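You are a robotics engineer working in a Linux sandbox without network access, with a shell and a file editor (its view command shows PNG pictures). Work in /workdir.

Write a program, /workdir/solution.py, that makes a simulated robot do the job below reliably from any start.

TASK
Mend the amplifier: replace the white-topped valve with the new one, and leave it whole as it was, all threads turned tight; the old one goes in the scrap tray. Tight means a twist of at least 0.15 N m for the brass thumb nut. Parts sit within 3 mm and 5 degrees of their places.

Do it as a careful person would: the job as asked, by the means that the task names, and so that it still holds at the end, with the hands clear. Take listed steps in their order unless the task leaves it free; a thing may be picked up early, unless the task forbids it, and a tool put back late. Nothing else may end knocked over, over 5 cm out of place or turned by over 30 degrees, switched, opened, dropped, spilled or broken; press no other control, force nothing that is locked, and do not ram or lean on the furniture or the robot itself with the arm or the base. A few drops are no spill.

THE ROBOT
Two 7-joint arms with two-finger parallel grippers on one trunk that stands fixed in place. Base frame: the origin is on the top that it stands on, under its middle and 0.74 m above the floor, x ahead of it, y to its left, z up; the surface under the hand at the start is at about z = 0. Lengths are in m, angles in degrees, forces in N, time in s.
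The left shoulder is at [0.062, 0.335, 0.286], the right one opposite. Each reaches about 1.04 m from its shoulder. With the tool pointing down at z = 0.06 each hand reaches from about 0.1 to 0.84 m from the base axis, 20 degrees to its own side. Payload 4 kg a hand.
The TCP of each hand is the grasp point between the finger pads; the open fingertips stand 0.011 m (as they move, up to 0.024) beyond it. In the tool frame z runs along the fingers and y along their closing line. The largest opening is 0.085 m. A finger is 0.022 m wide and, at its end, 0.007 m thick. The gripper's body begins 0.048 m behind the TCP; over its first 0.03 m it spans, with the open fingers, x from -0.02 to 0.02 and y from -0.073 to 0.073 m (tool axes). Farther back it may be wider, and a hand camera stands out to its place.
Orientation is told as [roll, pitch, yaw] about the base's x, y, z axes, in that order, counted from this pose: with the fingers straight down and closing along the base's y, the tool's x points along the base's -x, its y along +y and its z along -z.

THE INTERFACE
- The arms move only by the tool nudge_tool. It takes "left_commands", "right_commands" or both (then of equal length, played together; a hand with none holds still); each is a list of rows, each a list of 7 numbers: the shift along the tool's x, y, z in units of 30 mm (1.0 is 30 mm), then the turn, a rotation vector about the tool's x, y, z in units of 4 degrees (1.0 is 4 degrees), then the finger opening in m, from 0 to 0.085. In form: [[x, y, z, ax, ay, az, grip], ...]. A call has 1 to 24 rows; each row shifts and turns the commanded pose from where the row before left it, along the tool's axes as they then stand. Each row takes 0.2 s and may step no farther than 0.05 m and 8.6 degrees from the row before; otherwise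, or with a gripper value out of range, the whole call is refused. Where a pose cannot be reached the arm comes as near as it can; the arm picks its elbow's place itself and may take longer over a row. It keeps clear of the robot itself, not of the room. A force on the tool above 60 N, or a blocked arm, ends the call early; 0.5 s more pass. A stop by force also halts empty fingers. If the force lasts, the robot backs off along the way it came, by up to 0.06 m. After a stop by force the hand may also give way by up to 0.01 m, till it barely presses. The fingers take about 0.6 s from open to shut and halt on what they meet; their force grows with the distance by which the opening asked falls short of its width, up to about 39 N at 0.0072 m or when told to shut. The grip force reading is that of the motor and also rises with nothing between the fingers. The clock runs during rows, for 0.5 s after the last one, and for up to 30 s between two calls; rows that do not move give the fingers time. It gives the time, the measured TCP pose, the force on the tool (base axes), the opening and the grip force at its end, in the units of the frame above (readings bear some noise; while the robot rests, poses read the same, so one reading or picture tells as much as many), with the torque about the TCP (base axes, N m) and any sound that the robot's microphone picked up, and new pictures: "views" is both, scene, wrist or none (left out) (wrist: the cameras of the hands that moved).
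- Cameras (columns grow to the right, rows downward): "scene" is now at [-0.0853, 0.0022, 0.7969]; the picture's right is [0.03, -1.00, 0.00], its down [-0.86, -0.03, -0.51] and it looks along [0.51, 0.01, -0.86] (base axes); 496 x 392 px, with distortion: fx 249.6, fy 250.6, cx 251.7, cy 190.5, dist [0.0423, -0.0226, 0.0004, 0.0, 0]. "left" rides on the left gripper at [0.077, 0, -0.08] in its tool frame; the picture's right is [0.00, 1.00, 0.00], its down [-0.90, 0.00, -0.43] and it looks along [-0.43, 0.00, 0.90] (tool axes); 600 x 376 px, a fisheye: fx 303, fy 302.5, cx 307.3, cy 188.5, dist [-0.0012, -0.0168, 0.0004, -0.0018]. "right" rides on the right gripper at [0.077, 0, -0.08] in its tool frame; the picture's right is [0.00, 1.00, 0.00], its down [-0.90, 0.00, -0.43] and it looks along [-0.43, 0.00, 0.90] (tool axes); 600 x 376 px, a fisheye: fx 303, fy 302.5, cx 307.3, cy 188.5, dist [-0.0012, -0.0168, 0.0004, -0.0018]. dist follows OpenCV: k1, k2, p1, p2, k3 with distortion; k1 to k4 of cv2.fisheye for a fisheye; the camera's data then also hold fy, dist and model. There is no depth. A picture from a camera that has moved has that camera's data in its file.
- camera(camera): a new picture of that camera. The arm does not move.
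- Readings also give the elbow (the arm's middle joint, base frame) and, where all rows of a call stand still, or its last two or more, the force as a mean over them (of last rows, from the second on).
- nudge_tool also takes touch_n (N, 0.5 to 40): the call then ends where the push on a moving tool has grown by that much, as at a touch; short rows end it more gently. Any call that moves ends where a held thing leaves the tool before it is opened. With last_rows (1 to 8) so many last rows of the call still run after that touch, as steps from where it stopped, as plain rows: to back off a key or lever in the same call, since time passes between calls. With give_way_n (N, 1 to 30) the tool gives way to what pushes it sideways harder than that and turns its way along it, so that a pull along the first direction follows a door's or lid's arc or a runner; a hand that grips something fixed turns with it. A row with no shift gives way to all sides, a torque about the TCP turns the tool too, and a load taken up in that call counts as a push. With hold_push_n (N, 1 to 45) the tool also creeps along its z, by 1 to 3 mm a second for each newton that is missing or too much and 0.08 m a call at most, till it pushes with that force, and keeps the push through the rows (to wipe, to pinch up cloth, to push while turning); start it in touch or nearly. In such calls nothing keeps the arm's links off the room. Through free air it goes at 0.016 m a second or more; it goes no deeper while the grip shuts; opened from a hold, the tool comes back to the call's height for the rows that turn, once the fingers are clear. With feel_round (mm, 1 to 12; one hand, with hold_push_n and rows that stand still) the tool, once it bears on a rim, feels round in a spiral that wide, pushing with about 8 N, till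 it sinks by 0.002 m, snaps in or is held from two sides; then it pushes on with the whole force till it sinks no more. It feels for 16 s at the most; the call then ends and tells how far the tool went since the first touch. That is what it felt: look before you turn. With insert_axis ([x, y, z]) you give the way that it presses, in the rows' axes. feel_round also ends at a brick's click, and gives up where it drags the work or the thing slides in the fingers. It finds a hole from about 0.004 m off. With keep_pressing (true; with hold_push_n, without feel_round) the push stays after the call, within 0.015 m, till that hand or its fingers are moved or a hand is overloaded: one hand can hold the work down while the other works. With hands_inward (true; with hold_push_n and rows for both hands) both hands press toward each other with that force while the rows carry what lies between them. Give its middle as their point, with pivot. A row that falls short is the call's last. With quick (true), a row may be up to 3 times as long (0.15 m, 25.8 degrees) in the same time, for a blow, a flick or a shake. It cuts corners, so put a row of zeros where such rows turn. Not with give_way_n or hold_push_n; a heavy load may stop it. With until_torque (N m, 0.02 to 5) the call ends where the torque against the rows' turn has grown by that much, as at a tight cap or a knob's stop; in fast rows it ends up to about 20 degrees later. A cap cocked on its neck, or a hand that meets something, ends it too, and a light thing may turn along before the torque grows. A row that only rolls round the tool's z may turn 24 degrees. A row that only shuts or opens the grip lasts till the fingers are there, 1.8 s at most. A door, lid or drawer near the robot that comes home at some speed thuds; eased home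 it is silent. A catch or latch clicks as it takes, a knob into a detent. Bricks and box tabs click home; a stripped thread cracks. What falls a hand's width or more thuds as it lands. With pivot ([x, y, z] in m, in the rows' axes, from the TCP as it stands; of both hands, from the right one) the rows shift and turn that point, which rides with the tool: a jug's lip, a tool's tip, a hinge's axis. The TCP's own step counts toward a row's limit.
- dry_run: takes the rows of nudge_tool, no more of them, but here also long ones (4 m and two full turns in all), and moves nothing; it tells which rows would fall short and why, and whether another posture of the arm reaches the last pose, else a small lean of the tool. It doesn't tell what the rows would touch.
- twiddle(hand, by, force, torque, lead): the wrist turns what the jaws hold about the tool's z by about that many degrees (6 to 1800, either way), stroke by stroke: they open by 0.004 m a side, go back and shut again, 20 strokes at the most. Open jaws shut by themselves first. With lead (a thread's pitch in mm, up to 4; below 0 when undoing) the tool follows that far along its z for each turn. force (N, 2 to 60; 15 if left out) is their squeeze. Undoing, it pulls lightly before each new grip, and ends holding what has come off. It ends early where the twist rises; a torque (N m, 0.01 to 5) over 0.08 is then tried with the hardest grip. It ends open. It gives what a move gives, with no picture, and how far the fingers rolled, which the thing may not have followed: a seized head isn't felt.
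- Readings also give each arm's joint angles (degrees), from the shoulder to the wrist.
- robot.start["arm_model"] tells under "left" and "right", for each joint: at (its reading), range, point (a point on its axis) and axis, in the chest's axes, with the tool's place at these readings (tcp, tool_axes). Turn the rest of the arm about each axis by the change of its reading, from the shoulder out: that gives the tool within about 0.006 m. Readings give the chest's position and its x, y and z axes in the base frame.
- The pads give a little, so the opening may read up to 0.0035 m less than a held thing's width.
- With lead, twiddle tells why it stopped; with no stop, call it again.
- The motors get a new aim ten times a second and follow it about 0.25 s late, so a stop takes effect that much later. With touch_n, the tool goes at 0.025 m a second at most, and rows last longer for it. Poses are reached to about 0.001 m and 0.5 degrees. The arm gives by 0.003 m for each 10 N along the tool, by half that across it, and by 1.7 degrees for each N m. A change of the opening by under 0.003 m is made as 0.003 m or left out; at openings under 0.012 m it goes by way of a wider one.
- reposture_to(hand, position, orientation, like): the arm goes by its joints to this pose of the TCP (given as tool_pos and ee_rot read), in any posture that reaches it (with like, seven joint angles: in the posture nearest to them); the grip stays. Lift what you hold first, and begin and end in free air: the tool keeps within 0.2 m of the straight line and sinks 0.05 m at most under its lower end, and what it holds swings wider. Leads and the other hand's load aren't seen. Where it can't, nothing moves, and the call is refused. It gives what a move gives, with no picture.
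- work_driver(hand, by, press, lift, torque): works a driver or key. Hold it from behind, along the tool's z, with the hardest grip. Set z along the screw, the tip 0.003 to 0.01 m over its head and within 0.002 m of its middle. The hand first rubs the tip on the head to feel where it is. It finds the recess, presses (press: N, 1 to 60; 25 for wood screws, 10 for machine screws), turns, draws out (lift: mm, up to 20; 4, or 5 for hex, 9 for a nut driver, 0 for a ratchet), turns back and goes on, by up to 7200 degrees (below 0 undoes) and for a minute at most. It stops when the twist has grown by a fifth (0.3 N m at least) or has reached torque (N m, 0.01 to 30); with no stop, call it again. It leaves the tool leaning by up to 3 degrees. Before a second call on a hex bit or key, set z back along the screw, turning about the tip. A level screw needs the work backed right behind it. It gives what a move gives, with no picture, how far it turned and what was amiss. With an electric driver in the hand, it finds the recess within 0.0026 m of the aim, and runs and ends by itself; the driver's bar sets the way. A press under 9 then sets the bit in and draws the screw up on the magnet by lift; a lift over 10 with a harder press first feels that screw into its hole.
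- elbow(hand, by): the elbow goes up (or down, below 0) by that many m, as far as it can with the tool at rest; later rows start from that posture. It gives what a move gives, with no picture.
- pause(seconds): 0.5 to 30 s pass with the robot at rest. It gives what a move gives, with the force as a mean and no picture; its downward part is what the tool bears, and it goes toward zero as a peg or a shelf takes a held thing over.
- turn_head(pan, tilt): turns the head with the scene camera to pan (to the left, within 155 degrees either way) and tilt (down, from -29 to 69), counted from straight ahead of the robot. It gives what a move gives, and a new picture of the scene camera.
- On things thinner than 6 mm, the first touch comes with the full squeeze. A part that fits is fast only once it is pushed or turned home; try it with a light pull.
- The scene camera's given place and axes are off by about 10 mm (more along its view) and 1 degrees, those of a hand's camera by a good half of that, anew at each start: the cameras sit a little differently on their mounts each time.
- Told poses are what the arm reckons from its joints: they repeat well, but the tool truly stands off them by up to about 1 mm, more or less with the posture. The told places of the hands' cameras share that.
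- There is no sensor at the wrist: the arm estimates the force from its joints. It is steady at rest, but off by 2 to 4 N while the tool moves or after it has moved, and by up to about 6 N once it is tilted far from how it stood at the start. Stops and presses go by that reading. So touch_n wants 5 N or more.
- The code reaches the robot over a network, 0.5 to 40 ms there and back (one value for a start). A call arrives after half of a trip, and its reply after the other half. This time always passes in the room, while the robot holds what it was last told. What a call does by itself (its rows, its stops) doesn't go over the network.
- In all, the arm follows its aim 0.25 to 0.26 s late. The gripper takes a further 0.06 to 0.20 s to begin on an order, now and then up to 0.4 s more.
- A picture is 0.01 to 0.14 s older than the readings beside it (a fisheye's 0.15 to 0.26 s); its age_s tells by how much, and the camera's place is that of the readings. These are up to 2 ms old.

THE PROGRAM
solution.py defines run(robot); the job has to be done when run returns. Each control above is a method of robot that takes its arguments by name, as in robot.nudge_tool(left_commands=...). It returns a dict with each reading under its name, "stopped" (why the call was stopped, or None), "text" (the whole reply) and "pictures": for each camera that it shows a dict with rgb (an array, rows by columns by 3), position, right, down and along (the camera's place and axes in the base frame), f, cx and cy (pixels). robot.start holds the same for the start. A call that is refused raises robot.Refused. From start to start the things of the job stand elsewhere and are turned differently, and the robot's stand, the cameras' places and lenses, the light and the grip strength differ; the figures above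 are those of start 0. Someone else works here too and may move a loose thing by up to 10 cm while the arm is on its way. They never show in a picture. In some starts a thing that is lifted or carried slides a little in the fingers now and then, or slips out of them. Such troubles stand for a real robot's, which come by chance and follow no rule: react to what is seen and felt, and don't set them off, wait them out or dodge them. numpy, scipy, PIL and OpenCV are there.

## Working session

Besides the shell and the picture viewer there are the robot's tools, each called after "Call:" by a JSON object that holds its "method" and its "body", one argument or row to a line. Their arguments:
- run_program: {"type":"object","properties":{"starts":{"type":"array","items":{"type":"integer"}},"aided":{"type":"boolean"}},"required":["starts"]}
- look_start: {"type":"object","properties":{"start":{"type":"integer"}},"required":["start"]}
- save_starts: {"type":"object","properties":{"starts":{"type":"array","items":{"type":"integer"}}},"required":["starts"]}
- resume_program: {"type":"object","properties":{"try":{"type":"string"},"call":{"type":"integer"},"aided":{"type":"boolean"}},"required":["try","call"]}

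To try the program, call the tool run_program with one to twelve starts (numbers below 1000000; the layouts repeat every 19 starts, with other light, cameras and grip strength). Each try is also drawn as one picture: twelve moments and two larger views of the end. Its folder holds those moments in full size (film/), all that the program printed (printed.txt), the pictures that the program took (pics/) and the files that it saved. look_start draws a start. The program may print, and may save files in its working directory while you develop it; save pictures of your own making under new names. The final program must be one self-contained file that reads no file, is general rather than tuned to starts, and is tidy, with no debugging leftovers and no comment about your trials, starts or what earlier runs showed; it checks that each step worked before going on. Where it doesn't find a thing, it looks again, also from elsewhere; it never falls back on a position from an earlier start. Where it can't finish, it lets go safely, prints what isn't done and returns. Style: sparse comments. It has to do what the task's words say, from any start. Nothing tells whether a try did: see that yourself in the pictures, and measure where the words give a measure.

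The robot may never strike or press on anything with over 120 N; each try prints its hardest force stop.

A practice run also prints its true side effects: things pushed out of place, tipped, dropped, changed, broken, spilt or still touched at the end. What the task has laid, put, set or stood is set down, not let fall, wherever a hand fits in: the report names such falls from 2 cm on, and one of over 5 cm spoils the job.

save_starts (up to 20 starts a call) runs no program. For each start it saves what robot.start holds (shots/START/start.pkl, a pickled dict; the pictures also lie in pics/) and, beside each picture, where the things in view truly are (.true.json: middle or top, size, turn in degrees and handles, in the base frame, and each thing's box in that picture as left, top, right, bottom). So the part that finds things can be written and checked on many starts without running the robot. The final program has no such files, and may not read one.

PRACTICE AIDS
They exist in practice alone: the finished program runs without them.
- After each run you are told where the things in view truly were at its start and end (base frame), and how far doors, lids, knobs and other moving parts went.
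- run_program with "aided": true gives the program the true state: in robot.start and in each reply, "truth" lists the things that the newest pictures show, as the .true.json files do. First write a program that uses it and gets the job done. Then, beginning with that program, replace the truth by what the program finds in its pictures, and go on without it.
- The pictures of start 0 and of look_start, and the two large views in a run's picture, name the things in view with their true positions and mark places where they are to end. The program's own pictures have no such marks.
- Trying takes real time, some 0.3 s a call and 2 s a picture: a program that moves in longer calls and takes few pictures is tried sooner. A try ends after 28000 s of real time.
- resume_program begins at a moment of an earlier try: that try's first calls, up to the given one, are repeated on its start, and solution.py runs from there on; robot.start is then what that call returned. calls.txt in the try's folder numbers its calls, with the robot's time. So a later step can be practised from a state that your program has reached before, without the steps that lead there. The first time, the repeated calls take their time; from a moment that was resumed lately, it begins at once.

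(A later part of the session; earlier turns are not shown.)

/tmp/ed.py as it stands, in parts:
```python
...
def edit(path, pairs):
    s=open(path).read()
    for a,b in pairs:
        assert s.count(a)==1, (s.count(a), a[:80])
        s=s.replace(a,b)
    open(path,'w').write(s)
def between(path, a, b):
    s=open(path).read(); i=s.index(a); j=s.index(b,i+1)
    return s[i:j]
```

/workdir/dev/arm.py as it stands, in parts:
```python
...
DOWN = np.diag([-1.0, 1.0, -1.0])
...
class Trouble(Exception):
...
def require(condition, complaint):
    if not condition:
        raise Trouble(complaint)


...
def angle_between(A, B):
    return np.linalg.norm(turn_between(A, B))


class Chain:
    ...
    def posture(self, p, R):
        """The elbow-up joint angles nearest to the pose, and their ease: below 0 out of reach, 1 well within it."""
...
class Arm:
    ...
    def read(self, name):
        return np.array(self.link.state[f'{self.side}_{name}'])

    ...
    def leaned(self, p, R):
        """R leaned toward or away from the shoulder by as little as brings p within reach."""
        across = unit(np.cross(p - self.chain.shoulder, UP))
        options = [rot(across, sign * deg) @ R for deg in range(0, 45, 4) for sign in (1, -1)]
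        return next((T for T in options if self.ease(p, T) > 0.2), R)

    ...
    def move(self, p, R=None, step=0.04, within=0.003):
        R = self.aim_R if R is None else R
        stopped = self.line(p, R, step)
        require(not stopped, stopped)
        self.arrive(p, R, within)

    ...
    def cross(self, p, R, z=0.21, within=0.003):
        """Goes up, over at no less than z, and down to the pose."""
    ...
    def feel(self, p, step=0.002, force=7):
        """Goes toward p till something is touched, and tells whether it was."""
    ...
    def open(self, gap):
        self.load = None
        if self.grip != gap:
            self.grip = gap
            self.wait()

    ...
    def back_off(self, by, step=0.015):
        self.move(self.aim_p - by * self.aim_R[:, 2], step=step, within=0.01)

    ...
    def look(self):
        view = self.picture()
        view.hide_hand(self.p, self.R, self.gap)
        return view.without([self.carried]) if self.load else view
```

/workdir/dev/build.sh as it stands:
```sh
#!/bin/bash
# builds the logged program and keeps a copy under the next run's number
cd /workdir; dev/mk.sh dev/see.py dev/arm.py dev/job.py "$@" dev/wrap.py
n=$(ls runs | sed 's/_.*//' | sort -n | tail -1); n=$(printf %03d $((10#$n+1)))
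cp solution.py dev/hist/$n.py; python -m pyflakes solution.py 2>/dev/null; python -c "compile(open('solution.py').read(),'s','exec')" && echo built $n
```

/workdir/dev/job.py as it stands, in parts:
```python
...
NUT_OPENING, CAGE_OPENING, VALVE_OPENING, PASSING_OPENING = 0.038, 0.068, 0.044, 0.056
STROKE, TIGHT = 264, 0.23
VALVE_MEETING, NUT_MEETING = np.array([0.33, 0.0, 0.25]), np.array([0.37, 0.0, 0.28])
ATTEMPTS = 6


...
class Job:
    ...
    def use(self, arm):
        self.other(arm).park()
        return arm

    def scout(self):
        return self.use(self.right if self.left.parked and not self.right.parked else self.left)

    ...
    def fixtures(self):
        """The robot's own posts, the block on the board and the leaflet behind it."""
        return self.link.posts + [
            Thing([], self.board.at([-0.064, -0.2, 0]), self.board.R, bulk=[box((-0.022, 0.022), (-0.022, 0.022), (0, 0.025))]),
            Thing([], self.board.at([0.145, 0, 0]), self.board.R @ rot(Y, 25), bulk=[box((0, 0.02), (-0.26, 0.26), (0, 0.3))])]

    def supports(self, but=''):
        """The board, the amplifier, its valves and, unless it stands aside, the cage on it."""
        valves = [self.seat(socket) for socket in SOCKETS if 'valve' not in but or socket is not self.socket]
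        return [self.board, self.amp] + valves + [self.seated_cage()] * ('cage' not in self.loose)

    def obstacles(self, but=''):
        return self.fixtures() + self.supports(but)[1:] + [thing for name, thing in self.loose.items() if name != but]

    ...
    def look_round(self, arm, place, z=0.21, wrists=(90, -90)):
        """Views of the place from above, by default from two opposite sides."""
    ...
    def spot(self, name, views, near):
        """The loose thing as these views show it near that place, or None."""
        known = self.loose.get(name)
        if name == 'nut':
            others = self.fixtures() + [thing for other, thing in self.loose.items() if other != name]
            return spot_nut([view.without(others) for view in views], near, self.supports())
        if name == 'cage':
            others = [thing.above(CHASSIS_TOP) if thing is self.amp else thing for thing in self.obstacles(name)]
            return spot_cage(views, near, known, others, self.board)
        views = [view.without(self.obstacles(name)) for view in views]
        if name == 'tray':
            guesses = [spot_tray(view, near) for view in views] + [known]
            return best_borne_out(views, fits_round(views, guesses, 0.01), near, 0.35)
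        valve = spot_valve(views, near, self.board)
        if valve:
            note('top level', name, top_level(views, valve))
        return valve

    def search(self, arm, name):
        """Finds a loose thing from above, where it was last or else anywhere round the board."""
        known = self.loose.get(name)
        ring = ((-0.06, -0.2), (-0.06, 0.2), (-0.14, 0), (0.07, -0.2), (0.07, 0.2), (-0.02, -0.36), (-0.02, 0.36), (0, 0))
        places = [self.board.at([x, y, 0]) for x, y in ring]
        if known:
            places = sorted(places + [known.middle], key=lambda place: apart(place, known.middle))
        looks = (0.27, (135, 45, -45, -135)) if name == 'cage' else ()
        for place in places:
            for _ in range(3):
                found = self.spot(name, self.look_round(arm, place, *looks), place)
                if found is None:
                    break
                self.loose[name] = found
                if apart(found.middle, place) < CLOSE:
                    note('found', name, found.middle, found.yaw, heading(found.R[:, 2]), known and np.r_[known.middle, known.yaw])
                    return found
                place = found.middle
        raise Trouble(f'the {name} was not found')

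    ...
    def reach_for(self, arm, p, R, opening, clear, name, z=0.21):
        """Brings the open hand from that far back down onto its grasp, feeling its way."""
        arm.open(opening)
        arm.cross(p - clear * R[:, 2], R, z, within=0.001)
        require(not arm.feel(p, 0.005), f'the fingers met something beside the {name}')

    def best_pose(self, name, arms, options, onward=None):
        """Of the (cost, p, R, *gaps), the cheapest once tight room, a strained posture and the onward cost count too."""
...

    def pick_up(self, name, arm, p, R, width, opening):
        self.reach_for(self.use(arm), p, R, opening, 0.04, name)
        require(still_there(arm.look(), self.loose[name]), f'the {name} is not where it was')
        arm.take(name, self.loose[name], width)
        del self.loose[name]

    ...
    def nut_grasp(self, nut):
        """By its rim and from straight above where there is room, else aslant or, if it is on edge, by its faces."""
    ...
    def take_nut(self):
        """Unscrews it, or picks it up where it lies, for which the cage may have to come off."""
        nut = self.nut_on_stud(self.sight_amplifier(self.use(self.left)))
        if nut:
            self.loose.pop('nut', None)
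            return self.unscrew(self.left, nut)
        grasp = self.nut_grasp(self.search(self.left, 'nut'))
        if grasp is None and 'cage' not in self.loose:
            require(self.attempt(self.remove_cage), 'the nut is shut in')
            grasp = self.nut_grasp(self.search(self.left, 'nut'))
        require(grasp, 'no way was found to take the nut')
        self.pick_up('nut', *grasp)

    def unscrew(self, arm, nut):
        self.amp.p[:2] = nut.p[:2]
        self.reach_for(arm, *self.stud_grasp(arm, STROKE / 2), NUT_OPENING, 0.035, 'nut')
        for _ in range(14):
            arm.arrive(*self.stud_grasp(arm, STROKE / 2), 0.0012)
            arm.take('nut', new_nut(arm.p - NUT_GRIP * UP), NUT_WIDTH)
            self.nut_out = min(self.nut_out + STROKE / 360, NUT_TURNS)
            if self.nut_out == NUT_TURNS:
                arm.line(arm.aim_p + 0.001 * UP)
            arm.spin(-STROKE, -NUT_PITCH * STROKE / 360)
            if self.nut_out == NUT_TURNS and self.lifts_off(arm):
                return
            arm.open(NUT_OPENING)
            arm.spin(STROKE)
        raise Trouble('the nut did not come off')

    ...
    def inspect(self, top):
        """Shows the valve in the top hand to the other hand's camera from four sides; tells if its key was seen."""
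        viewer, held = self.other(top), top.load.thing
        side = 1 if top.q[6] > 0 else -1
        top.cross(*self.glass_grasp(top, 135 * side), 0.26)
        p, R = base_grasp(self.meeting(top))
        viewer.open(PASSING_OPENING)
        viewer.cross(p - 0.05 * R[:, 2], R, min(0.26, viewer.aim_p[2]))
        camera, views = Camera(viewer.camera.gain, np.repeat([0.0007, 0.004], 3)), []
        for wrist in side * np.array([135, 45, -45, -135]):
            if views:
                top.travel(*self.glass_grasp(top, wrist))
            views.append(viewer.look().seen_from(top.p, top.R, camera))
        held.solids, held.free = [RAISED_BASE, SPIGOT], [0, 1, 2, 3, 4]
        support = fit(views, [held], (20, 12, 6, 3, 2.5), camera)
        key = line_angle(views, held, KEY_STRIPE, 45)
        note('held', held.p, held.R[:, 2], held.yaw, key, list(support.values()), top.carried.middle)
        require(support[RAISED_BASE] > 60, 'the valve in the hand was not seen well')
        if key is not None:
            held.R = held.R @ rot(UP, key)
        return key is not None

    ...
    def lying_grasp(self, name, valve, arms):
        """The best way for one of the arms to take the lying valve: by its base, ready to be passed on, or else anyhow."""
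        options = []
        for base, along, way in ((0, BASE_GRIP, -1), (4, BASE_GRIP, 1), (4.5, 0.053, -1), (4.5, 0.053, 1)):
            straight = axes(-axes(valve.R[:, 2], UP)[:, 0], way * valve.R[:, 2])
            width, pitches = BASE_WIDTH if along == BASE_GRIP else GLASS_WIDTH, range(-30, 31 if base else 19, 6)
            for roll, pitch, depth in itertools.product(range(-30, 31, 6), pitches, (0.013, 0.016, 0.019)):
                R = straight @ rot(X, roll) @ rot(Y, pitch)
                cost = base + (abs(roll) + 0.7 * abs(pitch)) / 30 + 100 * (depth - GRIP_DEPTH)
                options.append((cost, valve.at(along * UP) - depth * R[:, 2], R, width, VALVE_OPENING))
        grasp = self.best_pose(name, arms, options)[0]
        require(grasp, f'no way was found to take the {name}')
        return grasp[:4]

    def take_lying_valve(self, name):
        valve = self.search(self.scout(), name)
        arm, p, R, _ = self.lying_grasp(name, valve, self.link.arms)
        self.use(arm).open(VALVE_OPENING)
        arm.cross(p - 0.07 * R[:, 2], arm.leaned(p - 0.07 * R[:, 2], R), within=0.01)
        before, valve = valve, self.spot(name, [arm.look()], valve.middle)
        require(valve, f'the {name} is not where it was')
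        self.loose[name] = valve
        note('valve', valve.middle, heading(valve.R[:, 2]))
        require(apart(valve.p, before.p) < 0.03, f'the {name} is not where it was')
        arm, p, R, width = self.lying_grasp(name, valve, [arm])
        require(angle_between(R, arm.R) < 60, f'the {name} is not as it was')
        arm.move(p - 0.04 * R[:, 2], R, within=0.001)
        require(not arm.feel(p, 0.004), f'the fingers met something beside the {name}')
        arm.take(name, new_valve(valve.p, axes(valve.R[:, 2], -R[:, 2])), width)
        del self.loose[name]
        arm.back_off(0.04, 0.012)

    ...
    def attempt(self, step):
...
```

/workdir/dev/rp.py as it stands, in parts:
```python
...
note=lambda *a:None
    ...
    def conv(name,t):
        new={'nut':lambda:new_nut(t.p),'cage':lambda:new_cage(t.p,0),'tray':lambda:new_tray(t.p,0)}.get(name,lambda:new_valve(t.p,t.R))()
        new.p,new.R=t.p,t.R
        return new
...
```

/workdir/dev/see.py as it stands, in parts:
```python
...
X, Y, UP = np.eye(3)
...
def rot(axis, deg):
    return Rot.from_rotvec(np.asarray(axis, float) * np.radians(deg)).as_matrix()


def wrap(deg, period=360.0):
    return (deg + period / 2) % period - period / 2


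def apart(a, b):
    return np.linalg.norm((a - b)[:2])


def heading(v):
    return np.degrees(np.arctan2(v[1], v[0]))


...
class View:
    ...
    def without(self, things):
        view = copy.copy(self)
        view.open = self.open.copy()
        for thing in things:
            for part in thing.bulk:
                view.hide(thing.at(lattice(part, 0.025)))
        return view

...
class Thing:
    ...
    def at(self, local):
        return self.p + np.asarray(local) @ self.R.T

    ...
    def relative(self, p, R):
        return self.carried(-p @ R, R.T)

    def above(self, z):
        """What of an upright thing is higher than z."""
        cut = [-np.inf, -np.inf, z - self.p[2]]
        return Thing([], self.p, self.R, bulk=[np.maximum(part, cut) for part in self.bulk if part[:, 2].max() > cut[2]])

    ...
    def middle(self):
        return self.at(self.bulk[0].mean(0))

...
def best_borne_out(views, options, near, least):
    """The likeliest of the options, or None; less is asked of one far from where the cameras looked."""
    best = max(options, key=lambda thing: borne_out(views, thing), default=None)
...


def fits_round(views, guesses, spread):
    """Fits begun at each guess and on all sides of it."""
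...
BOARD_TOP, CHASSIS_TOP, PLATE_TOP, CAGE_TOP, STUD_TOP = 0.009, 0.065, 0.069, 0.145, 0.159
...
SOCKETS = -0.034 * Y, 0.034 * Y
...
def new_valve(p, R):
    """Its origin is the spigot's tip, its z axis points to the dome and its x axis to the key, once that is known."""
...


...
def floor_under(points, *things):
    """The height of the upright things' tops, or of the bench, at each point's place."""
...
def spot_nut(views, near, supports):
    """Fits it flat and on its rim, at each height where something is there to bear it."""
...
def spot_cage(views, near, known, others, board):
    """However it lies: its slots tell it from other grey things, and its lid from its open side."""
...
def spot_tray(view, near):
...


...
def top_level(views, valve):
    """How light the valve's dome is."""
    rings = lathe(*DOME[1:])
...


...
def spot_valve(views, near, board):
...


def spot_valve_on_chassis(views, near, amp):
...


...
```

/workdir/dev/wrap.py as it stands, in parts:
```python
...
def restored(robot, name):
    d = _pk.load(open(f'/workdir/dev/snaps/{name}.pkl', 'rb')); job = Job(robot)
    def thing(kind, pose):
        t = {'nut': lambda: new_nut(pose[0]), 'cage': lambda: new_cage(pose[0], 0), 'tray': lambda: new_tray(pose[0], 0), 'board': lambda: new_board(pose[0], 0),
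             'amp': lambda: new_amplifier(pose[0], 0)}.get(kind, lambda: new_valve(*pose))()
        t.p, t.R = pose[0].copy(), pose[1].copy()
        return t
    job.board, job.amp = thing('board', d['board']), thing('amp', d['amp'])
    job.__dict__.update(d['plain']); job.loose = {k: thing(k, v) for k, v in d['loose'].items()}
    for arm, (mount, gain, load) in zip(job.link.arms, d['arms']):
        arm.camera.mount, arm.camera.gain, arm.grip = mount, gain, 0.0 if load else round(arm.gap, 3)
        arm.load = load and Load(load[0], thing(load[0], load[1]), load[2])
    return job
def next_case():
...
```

```bash
cd /workdir && sed -n 360,703p dev/see.py
```

```text
        miss, step = misses(np.zeros(count)), np.zeros(count)
        slopes = np.column_stack([(misses(0.01 * e) - miss) / 0.01 for e in np.eye(count)])
        weight = np.full(len(miss), 0.2)
        for width in np.geomspace(reach, reach / 5, 8):
            weight[:n] = 1 / (1 + ((miss + slopes @ step)[:n] / width) ** 2)
            weighed = slopes.T * weight
            step = -np.linalg.solve(weighed @ slopes + 0.05 * np.eye(count), weighed @ miss)
        near = iter(np.abs(misses(step)) < 1)
    support = {s: 0 for t in things for s in t.solids}
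    for _, _, solid, local, _, _ in marks:
        support[solid] += sum(int(next(near)) for _ in local)
    return support


def borne_out(views, thing):
    """The share of the thing's outline, as far as it is in view, that lies on edges of the pictures."""
    found = shown = 0
    for view in views:
        outline = np.vstack([solid.outline((view.t - thing.p) @ thing.R)[0] for solid in thing.solids])
        shown += max(view.shows(view.project(thing.at(outline))).sum(), len(outline) / 3)
        found += sum(len(edges(view, thing, solid, 1.5)[0]) for solid in thing.solids)
    return found / shown


def best_borne_out(views, options, near, least):
    """The likeliest of the options, or None; less is asked of one far from where the cameras looked."""
    best = max(options, key=lambda thing: borne_out(views, thing), default=None)
    note('best', best and np.r_[best.middle, best.yaw], np.array(sorted(round(borne_out(views, o), 2) for o in options)[::-1][:27:3]))
    return best if best and borne_out(views, best) > least * (1 if apart(best.middle, near) < CLOSE else 0.6) else None


def fits_round(views, guesses, spread):
    """Fits begun at each guess and on all sides of it."""
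    shifts = box((0, -spread, spread), (0, -spread, spread), (0,))
    options = [guess.carried(shift, np.eye(3)) for guess in guesses if guess for shift in shifts]
    for thing in options:
        fit(views, [thing], (8, 5, 3, 2.5))
    return options


# ---------------------------------------------------------------- the things of the job

BOARD_TOP, CHASSIS_TOP, PLATE_TOP, CAGE_TOP, STUD_TOP = 0.009, 0.065, 0.069, 0.145, 0.159
TRAY_FLOOR, TRAY_RIM = 0.013, 0.033
NUT_WIDTH, NUT_HEIGHT, NUT_PITCH, NUT_TURNS = 0.0252, 0.013, 0.0008, 6.0
CAGE_WIDTH, CAGE_LENGTH, CAGE_HEIGHT, SLOT_PITCH = 0.05, 0.118, 0.08, 0.0072
CAGE_HALF = np.array([CAGE_WIDTH, CAGE_LENGTH, CAGE_HEIGHT]) / 2
BASE_WIDTH, GLASS_WIDTH, VALVE_LENGTH, VALVE_MIDDLE, VALVE_SEAT = 0.032, 0.0287, 0.083, 0.04, 0.055
SOCKETS = -0.034 * Y, 0.034 * Y

BOARD = Solid(box((-0.13, 0.13), (-0.28, 0.28), (0, BOARD_TOP)), is_board, is_wood, 0.012)
CHASSIS = Solid(box((-0.0415, 0.1096), (-0.116, 0.116), (0.02, CHASSIS_TOP)), is_red, is_board, 0.006)
PANEL = Solid(box((-0.0415, -0.02), (-0.105, 0.105), (0.056,)), is_red, is_wood, 0.008)
NUT = Solid(lathe((NUT_HEIGHT, 0.0124)), is_brass, is_anything, 0.002, 30)
NUT_FACE = Solid(NUT.vertices, is_brass_or_white, is_anything, 0.002, 8, brass_tone)
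NUT_BODY = Solid(lathe((0, 0.0124), (NUT_HEIGHT, 0.0124)), is_brass_or_white, lambda c: 1 - is_brass(c), 0.002, 8, brass_tone)
CAGE = Solid(box((-1, 1), (-1, 1), (0, 2)) * CAGE_HALF, is_grey, lambda c: 1 - is_grey(c), 0.003, 10)
LID = Solid(CAGE.vertices[1::2], is_grey, is_anything, 0.003, 10)
TRAY = Solid(box((-0.0435, 0.0435), (-0.061, 0.061), (TRAY_RIM,)), is_anything, is_ground, 0.004, 25)
DOME = [(0.0687 + 0.0143 * np.sin(a), 0.0143 * np.cos(a)) for a in np.linspace(0, 1.5, 6)]
BASE = Solid(lathe((0.014, 0.016), (0.034, 0.016)), is_dark, is_ground, 0.0015, 7, shadeless_tone)
PINS = Solid(lathe((0.003, 0.0098), (0.014, 0.0098)), is_part, is_ground, 0.002, 7, shadeless_tone)
GLASS = Solid(lathe((0.034, 0.0143), *DOME), lambda c: 1 - is_board(c), is_ground, 0.002, 7, shadeless_tone)
RAISED_BASE = Solid(BASE.vertices, lambda c: 1 - is_lit(c), is_lit, 0.001, 20)
SPIGOT = Solid(lathe((0, 0.003), (0.002, 0.004), (0.014, 0.004)), lambda c: 1 - is_lit(c), is_lit, 0.001, 20)
KEY_STRIPE, SOCKET_MARK = np.linspace((0.018, 0.016), (0.031, 0.016), 8), np.linspace((0.014, 0.0172), (0.014, 0.0205), 8)


Face = namedtuple('Face', 'normal across slots plain')
LID_FACE = Face(UP, Y, box((-0.01, 0, 0.01), np.outer((-1, 1), 0.016 + SLOT_PITCH * np.arange(6)).ravel(), (CAGE_HEIGHT,)),
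                box((-0.014, -0.008, 0.008, 0.014), np.linspace(-0.008, 0.008, 6), (CAGE_HEIGHT,)))
CAGE_FACES = [LID_FACE, LID_FACE._replace(normal=-UP)] + [
    Face(R[:, 0], R[:, 1], *(box((out,), SLOT_PITCH * np.arange(-n, n + 1), zs) @ R.T for zs in ((0.02, 0.04, 0.06), (0.005, 0.075))))
    for R, out, n in zip(Rot.from_rotvec(np.outer((0, 90, 180, 270), UP), degrees=True).as_matrix(), [*CAGE_HALF[:2]] * 2, (7, 2) * 2)]
CAGE_EDGES = np.vstack([np.roll(box((-1, 1), (-1, 1), (-0.9, -0.3, 0.3, 0.9)), k, 1) for k in range(3)])


def new_board(p, yaw):
    return Thing([BOARD], np.r_[p[:2], 0], rot(UP, yaw), bulk=[BOARD.vertices])


def new_amplifier(p, yaw):
    """Its origin is under the stud and its x axis points away from the knobs."""
    return Thing([CHASSIS, PANEL], np.r_[p[:2], 0], rot(UP, yaw),
                 bulk=[box((-0.053, 0.11), (-0.115, 0.115), (0, CHASSIS_TOP)),
                       box((-0.022, 0.022), (-0.057, 0.057), (0, PLATE_TOP)),
                       box((-0.003, 0.003), (-0.003, 0.003), (0, STUD_TOP)),
                       box((0.056, 0.088), (0.027, 0.093), (0, 0.124)),
                       box((0.047, 0.097), (0.036, 0.084), (0, 0.115)),
                       box((0.057, 0.087), (-0.057, -0.003), (0, 0.11)),
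                       box((0.047, 0.097), (-0.05, -0.01), (0, 0.103)),
                       box((0.06, 0.082), (-0.101, -0.079), (0, 0.114))])


def new_nut(p, solid=NUT):
    return Thing([solid], p, np.eye(3), (0, 1), [NUT_BODY.vertices])


def nut_on_rim(p, yaw):
    R = axes(rot(UP, yaw) @ X, UP)
    return Thing([NUT_BODY], p + NUT_WIDTH / 2 * UP - NUT_HEIGHT / 2 * R[:, 2], R, bulk=[NUT_BODY.vertices])


def new_cage(p, yaw):
    return Thing([CAGE], p, rot(UP, yaw), bulk=[CAGE.vertices])


def tumbled_cage(middle, R):
    return Thing([CAGE], middle - CAGE_HEIGHT / 2 * R[:, 2], R, range(6), [CAGE.vertices])


def new_tray(p, yaw):
    return Thing([TRAY], np.r_[p[:2], 0], rot(UP, yaw), bulk=[box((-0.0425, 0.0425), (-0.06, 0.06), (0, TRAY_RIM))])


def new_valve(p, R):
    """Its origin is the spigot's tip, its z axis points to the dome and its x axis to the key, once that is known."""
    return Thing([PINS, BASE, GLASS], p, R, range(6), [box((-0.0143, 0.0143), (-0.0143, 0.0143), (0, VALVE_LENGTH)),
                                                       box((-0.016, 0.016), (-0.016, 0.016), (0.014, 0.034))])


def balance(camera, views, board):
    """Sets the camera's gain from the colours on the two sides of the board's edge."""
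    marks = [(v, *edges(v, board, BOARD, 2.5)[1:]) for v in views]
    inner, outer = (np.median(np.vstack([sample(v.raw, uv + k * n) for v, uv, n in marks]), 0) for k in (-6, 6))
    camera.gain = (np.array([115, 114, 103]) / np.sqrt(inner * outer)).astype(np.float32)


def floor_under(points, *things):
    """The height of the upright things' tops, or of the bench, at each point's place."""
    tops = [np.zeros(len(points))]
    for thing in things:
        local = (points - thing.p) @ thing.R
        for low, high in ((part.min(0), part.max(0)) for part in thing.bulk):
            tops.append((thing.p[2] + high[2]) * np.all(((local > low - 0.001) & (local < high + 0.001))[:, :2], axis=1))
    return np.max(tops, 0)


def spot_board(view):
    def is_bluish(c):
        return ramp(ratio(c, 2, 0), -0.2, -0.05) * ramp(light(c), 150, 120)

    score, p, yaw = locate([view], is_bluish, np.array([0.35, 0, BOARD_TOP]), 0.45, (0.26, 0.56), (0.26, 0.56), 0.006, 4)
    return new_board(p, yaw) if score > 0.3 else None


def spot_amplifier(view, near, yaw):
    centre = np.r_[near[:2], CHASSIS_TOP]
    score, p, found = locate([view], is_red, centre, 0.16, (0.15, 0.23), (0.154, 0.234), 0.003, 3)
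    yaw += wrap(found - yaw, 180)
    return new_amplifier(p - rot(UP, yaw) @ X * 0.034, yaw) if score > 0.15 else None


def spot_nut(views, near, supports):
    """Fits it flat and on its rim, at each height where something is there to bear it."""
    best = 0.0, None, views
    for floor in {0.0} | {thing.p[2] + part[:, 2].max() for thing in supports for part in thing.bulk}:
        clear = [view.without([thing.above(floor + NUT_HEIGHT) for thing in supports]) for view in views]
        for view in clear:
            score, p, _ = locate([view], is_brass, np.r_[near[:2], floor + NUT_HEIGHT], 0.2, (0.014, 0.014), (0.034, 0.034), step=180)
            p = np.r_[p[:2], floor]
            if score > 0.5 and floor in floor_under(p + box((-0.005, 0.005), (-0.005, 0.005), (0,)), *supports):
                for nut in fits_round(clear, [new_nut(p, NUT_FACE)] + [nut_on_rim(p, yaw) for yaw in (0, 60, 120)], 0.004):
                    best = max(best, (borne_out(clear, nut), nut, clear), key=lambda option: option[0])
    return best[1] and best_borne_out(best[2], [best[1]], near, 0.5)


def cage_guesses(views, near, others):
    """Boxes that fill the grey patches which the other things do not account for, climbed to from random poses."""
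    def merit(places, turns, blur):
        total = 0
        for view, grey in zip(views, greys):
            grey = cv2.GaussianBlur(grey, (0, 0), blur)
            inner, outer = (sample(grey, view.project(places[:, None] + CAGE_EDGES * (CAGE_HALF + d) @ turns.swapaxes(1, 2)))
                            for d in (-0.0005 - 0.001 * blur, 0.002 + 0.001 * blur))
            facing = (CAGE_EDGES * ((view.t - places)[:, None] @ turns) > CAGE_HALF) & (np.abs(CAGE_EDGES) == 1)
            total += inner.mean(1) - np.average(outer, 1, (facing.sum(2) == 1) + 1e-9)
        return total

    greys = []
    for view in views:
        grey = is_grey(view.colour(np.indices(view.open.shape[::-1]).T))
        greys.append((view.open * (grey * view.without(others).open + grey - 1)).astype(np.float32))
    places = np.r_[near[:2], 0] + lattice(box((-0.22, 0.22), (-0.22, 0.22), (0.025, 0.16)), 0.01)
    filled = sum(sample(cv2.GaussianBlur(grey, (0, 0), 16), view.project(places)) for view, grey in zip(views, greys))
    places = places[RANDOM.choice(np.argsort(-filled)[:400], 6000)]
    turns = Rot.from_quat(RANDOM.normal(size=(6000, 4))).as_matrix()
    for keep, blur in ((200, 6), (100, 4), (40, 2.5), (12, 1.5)):
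        best = np.argsort(-merit(places, turns, blur))[:keep]
        places, turns = places[best], turns[best]
        for _ in range(6):
            steps = RANDOM.normal(size=(12, keep, 6)) * np.linspace(0, blur, 12)[:, None, None]
            places = (places + 0.001 * steps[..., :3]).reshape(-1, 3)
            turns = Rot.from_rotvec(0.025 * steps[..., 3:].reshape(-1, 3)).as_matrix() @ np.tile(turns, (12, 1, 1))
            best = merit(places, turns, blur).reshape(12, keep).argmax(0) * keep + np.arange(keep)
            places, turns = places[best], turns[best]
    return [tumbled_cage(*pose) for pose in zip(places, turns)]


def slotting(view, cage, face):
    """How squarely the view has that face, and how much more striped it is where it has slots than where it is plain."""
    def stripes(points):
        uv = view.project(cage.at(points[:, None] + np.outer((-0.5, 0, 0.5), SLOT_PITCH * face.across)))
        return np.mean(np.abs(light(view.colour(uv)) @ [0.5, -1, 0.5]) * view.shows(uv).all(1)) + 2

    facing = unit(view.t - cage.at(face.slots.mean(0))) @ cage.R @ face.normal
    return max(facing, 0), np.log(stripes(face.slots) / stripes(face.plain))


def spot_cage(views, near, known, others, board):
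    """However it lies: its slots tell it from other grey things, and its lid from its open side."""
    def lid_shows(cage):
        seen = [slotting(view, cage, LID_FACE) for view in views]
        return sum(facing * (excess - 0.7) for facing, excess in seen) + 0.15 * cage.R[:, 2] @ known.R[:, 2]

    def slotted(cage):
        return max(np.prod(slotting(view, cage, face)) for view in views for face in CAGE_FACES)

    options = []
    for guess in cage_guesses(views, near, others) + [tumbled_cage(known.middle, known.R)]:
        fit(views, [guess], (5, 3, 2.5))
        options.append(max((tumbled_cage(guess.middle, guess.R @ rot(X, turn)) for turn in (0, 180)), key=lid_shows))
    cage = max(options, key=lambda cage: borne_out(views, cage) + 0.2 * slotted(cage))
    note('cage', cage.middle, cage.R[:, 2], cage.yaw, borne_out(views, cage), slotted(cage), lid_shows(cage))
    upright = new_cage(np.r_[cage.middle[:2], floor_under(cage.middle[None], board)], cage.yaw)
    fit(views, [upright], (5, 3, 2.5))
    note('upright', upright.p, borne_out(views, upright))
    if cage.R[2, 2] > 0.99 and abs(cage.p[2] - upright.p[2]) < 0.005 and borne_out(views, upright) > borne_out(views, cage) - 0.1:
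        cage = upright
    return best_borne_out(views, [cage], near, 0.35) if slotted(cage) > (1.2 if apart(cage.middle, near) < CLOSE else 0.7) else None


def is_seated(views, cage):
    """Whether the rim of the cage's lid shows at this place."""
    lid = Thing([LID], cage.p, cage.R, (0, 1, 2, 5))
    fit(views, [lid], (5, 3, 2.5))
    note('lid', lid.p - cage.p, lid.yaw - cage.yaw, borne_out(views, lid))
    return borne_out(views, lid) > 0.45 and np.linalg.norm(lid.p - cage.p) < 0.006


def spot_tray(view, near):
    score, p, yaw = locate([view], is_part, np.r_[near[:2], 0.027], 0.25, (0.08, 0.115), (0.09, 0.125), 0.003, 5)
    return new_tray(p, yaw) if score > 0.45 else None


def settle(valve, ground):
    """Lays the valve down as it would rest on the ground, the bench or a step between them."""
    h = np.r_[0.003, np.linspace(0.014, 0.074, 31)]
    radius = np.where(h < 0.01, 0.0098, np.where(h < 0.0341, 0.016, 0.0143))
    lowest = radius + floor_under(valve.at(h[:, None] * UP), ground)
    height, slope = min(((lowest - s * (h - VALVE_MIDDLE)).max(), s) for s in np.linspace(-0.3, 0.3, 61))
    middle = np.r_[valve.at(VALVE_MIDDLE * UP)[:2], height]
    valve.R = axes(unit(valve.R[:, 2] * [1, 1, 0]) + slope * UP, UP)
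    valve.p = middle - VALVE_MIDDLE * valve.R[:, 2]


def surface(views, valve, points, normals):
    """The colours at those of the valve's points that face a camera."""
    seen = [(v, v.project(valve.at(points[unit(normals) @ valve.R.T @ unit(v.t - valve.p) > 0.3]))) for v in views]
    return np.vstack([v.colour(uv)[v.shows(uv)] for v, uv in seen] + [np.zeros(3)])


def brownness(views, valve, low, high):
    rings = lathe(*((h, 0.015) for h in np.linspace(low, high, 6)))
    return np.median(ratio(surface(views, valve, rings, rings * [1, 1, 0]), 0, 1))


def top_level(views, valve):
    """How light the valve's dome is."""
    rings = lathe(*DOME[1:])
    return np.median(light(surface(views, valve, rings, rings - DOME[0][0] * UP)))


def fit_lying_valve(views, middle, axis, ground):
    """Fits it either way round; the brown base tells which is right."""
    options = []
    for way in (axis, -axis):
        valve = new_valve(middle - VALVE_MIDDLE * way, axes(way, UP))
        valve.free = [0, 1, 5]
        for reaches in ((12, 8), (5, 3), (2.5,)):
            settle(valve, ground)
            support = fit(views, [valve], reaches)
        lead = brownness(views, valve, 0.016, 0.032) - brownness(views, valve, 0.04, 0.07)
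        options.append((lead + 0.002 * support[BASE] / len(views), valve))
    return max(options, key=lambda option: option[0])[1]


def spot_valve(views, near, board):
    spots = [locate([view], is_dark, np.r_[near[:2], 0.021], 0.22, (0.064, 0.016), (0.095, 0.04)) for view in views]
    note('valve spots', [round(float(s[0]), 2) for s in spots])
    options = [fit_lying_valve(views, p, rot(UP, yaw) @ X, board) for score, p, yaw in spots if score > 0.6]
    return best_borne_out(views, options, near, 0.25)


def spot_valve_on_chassis(views, near, amp):
    deck = Thing([], amp.p, amp.R, bulk=amp.bulk[:2])
    score, p, yaw = locate(views, is_dark, amp.at([0.02, 0, CHASSIS_TOP + 0.016]), 0.12, (0.064, 0.016), (0.095, 0.04))
    note('on chassis', score, p - amp.p, yaw)
    found = score > 0.3 and floor_under(p[None], deck) > 0
    return best_borne_out(views, [fit_lying_valve(views, p, rot(UP, yaw) @ X, deck)] if found else [], near, 0.1)


def see_through(views, points):
    """The share of the points behind which the chassis, the board or the bench shows."""
    uvs = [(view, view.project(points)) for view in views]
    return np.mean(np.concatenate([is_ground(view.colour(uv))[view.shows(uv)] for view, uv in uvs] + [[1.0]]))


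def still_there(view, thing, within=0.006):
    """Whether a look from close by shows the thing where it is thought to be."""
    seen = copy.copy(thing)
    fit([view], [seen], (20, 12, 6, 3))
    note('close', seen.p - thing.p, seen.yaw - thing.yaw, borne_out([view], seen))
    return apart(seen.p, thing.p) < within and borne_out([view], seen) > 0.15


def holds_valve(view, tray):
    """Whether the dark base of a valve shows inside the tray."""
    points = tray.at(box(np.arange(-0.034, 0.035, 0.002), np.arange(-0.05, 0.051, 0.002), (TRAY_FLOOR + BASE_WIDTH / 2,)))
    uv = view.project(points.reshape(35, 51, 3))
    dark = (1 - is_lit(view.colour(uv))) * view.shows(uv)
    note('dark in tray', cv2.blur(dark, (8, 8), borderType=cv2.BORDER_CONSTANT).max())
    return cv2.blur(dark, (8, 8), borderType=cv2.BORDER_CONSTANT).max() > 0.85


def line_angle(views, valve, profile, contrast):
    """Where round the valve a white line of that profile runs, in degrees from its x axis; None if it is not seen."""
    angles = np.arange(0, 360, 2)
    normals = np.array([rot(UP, a) @ X for a in angles])
    points = valve.at(normals[:, None] * profile[:, 1:] + profile[:, :1] * UP)
    best = contrast, None
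    for view in views:
        uv = view.project(points)
        level = np.percentile(light(view.colour(uv)), 30, axis=1)
        level = (np.roll(level, 1) + level + np.roll(level, -1)) / 3
        facing = np.sum(normals @ valve.R.T * unit(view.t - points[:, 0]), 1)
        ridge = level - np.maximum(np.roll(level, 7), np.roll(level, -7))
        ridge *= (facing > 0.4) * (view.shows(uv).mean(1) > 0.7)
        if ridge.max() > best[0]:
            around = np.arange(-5, 6)
            weight = np.maximum(ridge[(np.argmax(ridge) + around) % len(angles)] - ridge.max() / 2, 0)
            best = ridge.max(), wrap(angles[np.argmax(ridge)] + 2 * (weight @ around) / weight.sum())
    note('ridge', np.array(best))
    return best[1]
```

```bash
cd /workdir && cat dev/e20.py dev/e21.py dev/rp.py dev/snap.py /tmp/ed.py dev/t55.py; ls dev/snaps; for r in 083_start127 084_start127 085_start127 086_start127 088_start124 089_start124 090_start124; do echo $r; tail -1 runs/$r/calls.txt | cut -c1-150; done
```

```text
def experiment(robot):
    job = restored(robot, next_case()); arm = job.left; job.socket = -0.034 * Y
    job.stand = job.amp.at([0.107, 0.2, 0.009]); job.loose['cage'] = arm.carried if arm.load else new_cage(job.amp.at([0, 0, 0.17]), 0); arm.load = None
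    arm.grip = 0.0 if arm.gap < 0.01 else arm.grip
    job.recover()
    print(job.attempt(job.remove_cage) and job.attempt(job.refit_cage))

def experiment(robot):
    snap, offset, yaw = next_case()
    job = restored(robot, snap); arm = job.holder
    if by_top(arm.load):
        arm.line(np.r_[arm.aim_p[:2], 0.26])
        poses = arm.path(*job.glass_grasp(arm, 135))
    else:
        arm.line(np.r_[arm.aim_p[:2], 0.24])
        poses = arm.path(*arm.placing(job.meeting(job.other(arm))))
    poses = [(p + offset[1] * X * (i + 1) / len(poses), R) for i, (p, R) in enumerate(poses)]
    k = int(offset[0] * len(poses))
    arm.follow(poses[:k])
    print('held at', (arm.carried.middle - job.amp.p).round(3))
    at = arm.carried.middle
    arm.open(0.06)
    r = job.link.call('pause', seconds=4)
    arm.line(np.r_[arm.aim_p[:2], 0.28])
    r = job.link.call('camera', camera='scene')
    for t in r['truth']:
        if 'valve' in t['name'] and 'amp' not in t['name']: print(t['name'], (np.array(t['centre']) - job.amp.p).round(3), t['yaw'], t['tilt'])
    job.look_round(arm, job.amp.p, 0.21, (135, 90, 45, -45, -90, -135))
# replay helpers: the job object of a run as it stood at a call, using that run's own solution
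exec(open('/workdir/dev/off.py').read())
import os,glob
note=lambda *a:None
def job_at(run,n):
    src=open(f'/workdir/runs/{run}/solution.py').read() if os.path.exists(f'/workdir/runs/{run}/solution.py') else open(f'/workdir/dev/hist/{run[:3]}.py').read()
    g={'note':lambda *a:None,'print':lambda *a:None}; exec(src.split('# ======== dev wrapper')[0],g)
    old=g['Job'](Fake(run,n))
    try:
        for st in ['survey','remove_nut','remove_cage','scrap_old_valve','fit_new_valve','square_new_valve','refit_cage','refit_nut','finish','withdraw']:
            if hasattr(old,st): old.attempt(getattr(old,st))
    except End: pass
    j=Job(Fake(run,n)); j.link.state=old.link.state
    j.board=new_board(old.board.p,old.board.yaw); j.amp=new_amplifier(old.amp.p,old.amp.yaw)
    for k in ('socket','stand','nut_out'): setattr(j,k,getattr(old,k,None))
    def conv(name,t):
        new={'nut':lambda:new_nut(t.p),'cage':lambda:new_cage(t.p,0),'tray':lambda:new_tray(t.p,0)}.get(name,lambda:new_valve(t.p,t.R))()
        new.p,new.R=t.p,t.R
        return new
    j.loose={k:conv(k,t) for k,t in old.loose.items()}
    for a,b in zip(j.link.arms,old.link.arms):
        a.camera.mount,a.camera.gain=b.camera.mount,b.camera.gain
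        if b.load: a.load=Load(b.load.name,conv(b.load.name,b.load.thing),b.load.width)
    return j
def look_at(run,n,j=None):
    t=tape(run); j=j or job_at(run,n-1); arm=getattr(j,t[n][1]['camera']); j.link.state=state_at(t,n)
    v=view_at(t,n,j)
    return j,(v.without([arm.carried]) if arm.load else v)
def grid(ims,c):
    while len(ims)%c: ims.append(ims[0]*0)
    cv2.imwrite('/workdir/v/a.png',np.vstack([np.hstack(ims[i:i+c]) for i in range(0,len(ims),c)]))
def snapjob(name):
    d=pickle.load(open(f'/workdir/dev/snaps/{name}.pkl','rb')); j=Job(Fake(name.rsplit('_',1)[0],1))
    j.board=new_board(d['board'][0],0); j.board.R=d['board'][1]; j.amp=new_amplifier(d['amp'][0],0); j.amp.R=d['amp'][1]
    for a,(m,g,_) in zip(j.link.arms,d['arms']): a.camera.mount,a.camera.gain=m,g
    for k,(p,R) in d['loose'].items():
        t={'nut':lambda:new_nut(p),'cage':lambda:new_cage(p,0),'tray':lambda:new_tray(p,0)}.get(k,lambda:new_valve(p,R))(); t.p,t.R=p,R; j.loose[k]=t
    return j
def wire(im,v,thing,k,boxes,col=(0,255,0)):
    for b in boxes:
        lo,hi=b.min(0),b.max(0)
        for i in range(3):
            for s in itertools.product((0,1),repeat=2):
                a=np.zeros(3); o=[x for x in range(3) if x!=i]
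                for x,ss in zip(o,s): a[x]=(lo,hi)[ss][x]
                pts=np.repeat(a[None],12,0); pts[:,i]=np.linspace(lo[i],hi[i],12)
                cv2.polylines(im,[np.round((v.project(thing.at(pts))+0.5)*k-0.5).astype(np.int32)],False,col,1)
exec(open('/workdir/dev/rp.py').read())
run,n=sys.argv[1],int(sys.argv[2]); j=job_at(run,n)
P=lambda t:(t.p,t.R)
d=dict(board=P(j.board),amp=P(j.amp),plain={k:getattr(j,k) for k in ('socket','stand','nut_out')},loose={k:P(t) for k,t in j.loose.items()},
       arms=[(a.camera.mount,a.camera.gain,a.load and (a.load.name,P(a.load.thing),a.load.width)) for a in j.link.arms])
pickle.dump(d,open(f'/workdir/dev/snaps/{run}_{n}.pkl','wb')); print(d['loose'].keys(),d['plain'],[a[2] for a in d['arms']])
import re
def edit(path, pairs):
    s=open(path).read()
    for a,b in pairs:
        assert s.count(a)==1, (s.count(a), a[:80])
        s=s.replace(a,b)
    open(path,'w').write(s)
def between(path, a, b):
    s=open(path).read(); i=s.index(a); j=s.index(b,i+1)
    return s[i:j]
exec(open('/workdir/dev/rp.py').read())
note=print
ims=[]
for run,snap,name in [(f'08{i}_start127','075_start127_224','new valve') for i in range(3,8)]+[(r+'_start124','075_start124_164','old valve') for r in ('088','089','090')]:
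    j=snapjob(snap); j.socket=SOCKETS[0]; t=tape(run)
    ns=[n for n in range(1,len(t)) if t[n][0]=='camera' and t[n][1]['camera']!='scene']
    vs=[view_at(t,n,j) for n in ns]; vs=[vs[i] for i in (0,2,3,5)]
    masked=[v.without([th.above(PLATE_TOP) for th in j.obstacles(name) if th.above(PLATE_TOP).bulk]) for v in vs]
    print(run,[l for l in open(f'/workdir/runs/{run}/printed.txt').read().split('\n') if l.startswith(('valve','white'))])
    valve=spot_valve_on_chassis(masked,j.amp.p,j.amp)
    if valve:
        print('   ->',valve.middle-j.amp.p,heading(valve.R[:,2]))
        ims+= [draw(v,[valve],2,(valve.middle,90)) for v in masked]
grid(ims,4)
026_start103_107.pkl
026_start105_105.pkl
052_start110_130.pkl
052_start113_133.pkl
052_start116_121.pkl
052_start119_134.pkl
052_start120_127.pkl
075_start124_164.pkl
075_start127_224.pkl
083_start127
249 452.6 s camera
084_start127
248 451.2 s camera
085_start127
249 451.8 s camera
086_start127
249 453.2 s camera
088_start124
188 354.5 s camera
089_start124
188 354.5 s camera
090_start124
188 354.9 s camera
```

```bash
cd /workdir && cp dev/job.py dev/hist/job_092a.py && cp dev/see.py dev/hist/see_092a.py && cat > /tmp/p1.py <<'EOF'
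exec(open('/tmp/ed.py').read())
J='/workdir/dev/job.py'; S='/workdir/dev/see.py'
edit(J, [
(between(J, "        known = self.loose.get(name)\n        if name == 'nut':", "    def search("),
'''        known, obstacles = self.loose.get(name), self.obstacles(name)
        beside = [thing for thing in obstacles if thing is not self.amp]
        if name == 'nut':
            others = self.fixtures() + [thing for other, thing in self.loose.items() if other != name]
            return spot_nut([view.without(others) for view in views], near, self.supports())
        if name == 'cage':
            return spot_cage(views, near, known, beside + [self.amp.above(CHASSIS_TOP)], self.board)
        clear = [view.without(obstacles) for view in views]
        if name == 'tray':
            guesses = [spot_tray(view, near) for view in clear] + [known]
            return best_borne_out(clear, fits_round(clear, guesses, 0.01), near, 0.35)
        valve = spot_valve(clear, near, self.board)
        if valve is None and self.over_chassis(near):
            valve = spot_valve_on_chassis([view.without(beside + [self.amp.above(PLATE_TOP)]) for view in views], near, self.amp)
        if valve:
            note('top level', name, top_level(views, valve))
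        return valve

    def over_chassis(self, place):
        return floor_under(place[None], self.amp)[0] > 0

'''),
('''        looks = (0.27, (135, 45, -45, -135)) if name == 'cage' else ()
        for place in places:
            for _ in range(3):
                found = self.spot(name, self.look_round(arm, place, *looks), place)
''','''        for place in places:
            for _ in range(3):
                wrists = ALL_ROUND if name == 'cage' or self.over_chassis(place) else (90, -90)
                found = self.spot(name, self.look_round(arm, place, 0.27 if name == 'cage' else 0.21, wrists), place)
'''),
("ATTEMPTS = 6\n", "ALL_ROUND = 135, 45, -45, -135\nATTEMPTS = 6\n"),
("side * np.array([135, 45, -45, -135])", "side * np.array(ALL_ROUND)"),
('''    def pick_up(self, name''', '''    def loose_grasp(self, name, grasp_on):
        """Finds the thing and a grasp on it, for which the cage may have to come off or the thing be pushed clear."""
        for _ in range(4):
            grasp = grasp_on(self.search(self.scout(), name))
            if grasp:
                return grasp
            require(self.over_chassis(self.loose[name].middle), f'no way was found to take the {name}')
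            if 'cage' in self.loose:
                self.sweep(self.scout(), name)
            else:
                require(self.attempt(self.remove_cage), f'the {name} is shut in')
        raise Trouble(f'the {name} could not be pushed clear')

    def sweep(self, arm, name):
        """Pushes the thing along the lane in front of the transformers, to where the fingers can get round it."""
        thing = self.loose[name].relative(self.amp.p, self.amp.R)
        start = np.array([LANE, thing.at(thing.bulk[0])[:, 1].max() + 0.016, thing.middle[2] + 0.026])
        p, push = self.amp.at(start), thing.middle[1] + 0.078
        R = min((self.amp.R @ rot(UP, yaw) @ DOWN for yaw in (0, 180)), key=lambda R: abs(arm.chain.posture(p, R)[0][6]))
        require(abs(thing.middle[0] - LANE) < 0.025 and push > 0.012, f'no way was found to take the {name}')
        self.reach_for(arm, p, R, 0.0, 0.07, name)
        arm.feel(self.amp.at(start - push * Y), 0.003)
        arm.move(arm.aim_p + 0.004 * self.amp.R[:, 1])
        arm.back_off(0.08)
        arm.open(VALVE_OPENING)

    def pick_up(self, name'''),
('''        """Unscrews it, or picks it up where it lies, for which the cage may have to come off."""
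''','''        """Unscrews it, or picks it up where it lies."""
'''),
(between(J, "        grasp = self.nut_grasp(self.search(self.left, 'nut'))\n        if grasp is None", "    def unscrew"),
"        self.pick_up('nut', *self.loose_grasp('nut', self.nut_grasp))\n\n"),
(between(J, "        grasp = self.best_pose(name, arms, options)[0]\n        require(grasp, f'no way was found to take the {name}')\n        return grasp[:4]", "        arm.move(p - 0.04 * R[:, 2], R, within=0.001)"),
'''        return self.best_pose(name, arms, options)[0]

    def take_lying_valve(self, name):
        arm, p, R, width, _ = self.loose_grasp(name, lambda valve: self.lying_grasp(name, valve, self.link.arms))
        self.use(arm).open(VALVE_OPENING)
        arm.cross(p - 0.07 * R[:, 2], arm.leaned(p - 0.07 * R[:, 2], R), within=0.01)
        valve = before = self.loose[name]
        if not self.over_chassis(before.middle):
            valve = self.spot(name, [arm.look()], before.middle)
            note('valve', valve and (valve.middle, heading(valve.R[:, 2])))
            self.loose[name] = valve or before
            grasp = valve and apart(valve.p, before.p) < 0.03 and self.lying_grasp(name, valve, [arm])
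            require(grasp and angle_between(grasp[2], arm.R) < 60, f'the {name} is not where it was')
            p, R, width = grasp[1:4]
'''),
("STROKE, TIGHT = 264, 0.23\n", "STROKE, TIGHT = 264, 0.23\nLANE = 0.035\n"),
])
edit(S, [("found = score > 0.3 and floor_under(p[None], deck) > 0", "found = score > 0.5 and floor_under(p[None], deck) > 0")])
edit('/workdir/dev/wrap.py', [("    for arm, (mount, gain, load) in zip(job.link.arms, d['arms']):", "    if job.socket is not None: job.socket = min(SOCKETS, key=lambda s: np.linalg.norm(s - job.socket))\n    for arm, (mount, gain, load) in zip(job.link.arms, d['arms']):")])
edit('/workdir/dev/rp.py', [("    def conv(name,t):", "    if j.socket is not None: j.socket=min(SOCKETS,key=lambda s:np.linalg.norm(s-j.socket))\n    def conv(name,t):")])
EOF
python /tmp/p1.py && cat > dev/e22.py <<'EOF'

def experiment(robot):
    snap, name = next_case()
    job = restored(robot, snap)
    for arm in job.link.arms:
        arm.load = None; arm.grip = round(arm.gap, 3)
    job.loose[name] = new_valve(VALVE_MEETING, np.eye(3))
    if name == 'old valve':
        print(job.attempt(job.scrap_old_valve))
    else:
        print(job.attempt(job.fit_new_valve))
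EOF
printf "%s\n" "('075_start127_224','new valve')" "('075_start127_224','new valve')" "('075_start127_224','new valve')" "('075_start127_224','new valve')" "('075_start124_164','old valve')" "('075_start124_164','old valve')" "('075_start124_164','old valve')" > dev/cases.txt; dev/build.sh dev/e22.py; cat dev/lg.sh
```

```text
built 092
#!/bin/bash
# lg.sh run [from to] : notes only, or the calls from..to
f=/workdir/runs/$1/log.txt
if [ -z "$2" ]; then awk '/^[0-9]+ /{n=$1; if ($0 ~ /heard|left the tool|above 60|blocked/) print substr($0,1,60) " ..." substr($0,length($0)-60); next} /^        T/{next} {print "[" n "] " $0}' $f | cut -c1-200
else awk -v a=$2 -v b=$3 '/^[0-9]+ /{n=$1} n>=a && n<=b' $f | sed -e 's/the force on the tool changed by as much as was.*/TOUCH/' -e 's/ q\[[^]]*\]//' | cut -c1-${4:-210}; fi
```

Call:
{"method": "resume_program", "body": {
  "try": "084_start127",
  "call": 248,
  "aided": true
}}

```text
start 127: the program ran to its end; ended at 1020 s after 301 calls; force stops 0; side effects: valve amp is still touched; picture: runs/092_start127/film.png
truly, at the start (base frame, m): black valve cage middle [0.271, -0.11, 0.105], turned -90.0 degrees; valve middle [0.271, -0.076, 0.097], turned -90.0 degrees; valve middle [0.292, -0.354, 0.025], turned -151.0 degrees; brass thumb nut middle [0.271, -0.11, 0.152], turned -90.0 degrees; white-topped valve middle [0.271, -0.144, 0.097], turned -90.0 degrees; scrap tray top [0.235, 0.095, 0.013], turned -90.0 degrees; valve amplifier middle [0.299, -0.11, 0.084], turned -90.0 degrees; amplifier leaflet middle [0.546, -0.141, 0.133], turned -88.0 degrees
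truly, at the end (base frame, m): black valve cage middle [0.379, 0.091, 0.049], turned -90.0 degrees; valve middle [0.271, -0.076, 0.097], turned -90.0 degrees; valve middle [0.304, -0.093, 0.08], turned 177.0 degrees; brass thumb nut middle [0.363, -0.287, 0.016], turned -6.0 degrees; white-topped valve middle [0.235, 0.096, 0.028], turned 16.0 degrees; scrap tray top [0.235, 0.095, 0.013], turned -90.0 degrees; valve amplifier middle [0.299, -0.11, 0.084], turned -90.0 degrees; blue parts board middle [0.295, -0.11, 0.013], turned -90.0 degrees; scrap tray middle [0.235, 0.095, 0.021], turned -90.0 degrees; amplifier leaflet middle [0.546, -0.141, 0.133], turned -88.0 degrees; pickup leaflet middle [0.58, 0.52, 0.853], turned -90.0 degrees
case ('075_start127_224','new valve')
fit_new_valve: the fingers met something beside the new valve
fit_new_valve: the fingers met something beside the new valve
fit_new_valve: the fingers met something beside the new valve
fit_new_valve: the fingers met something beside the new valve
fit_new_valve: the fingers met something beside the new valve
fit_new_valve: the fingers met something beside the new valve
False
```

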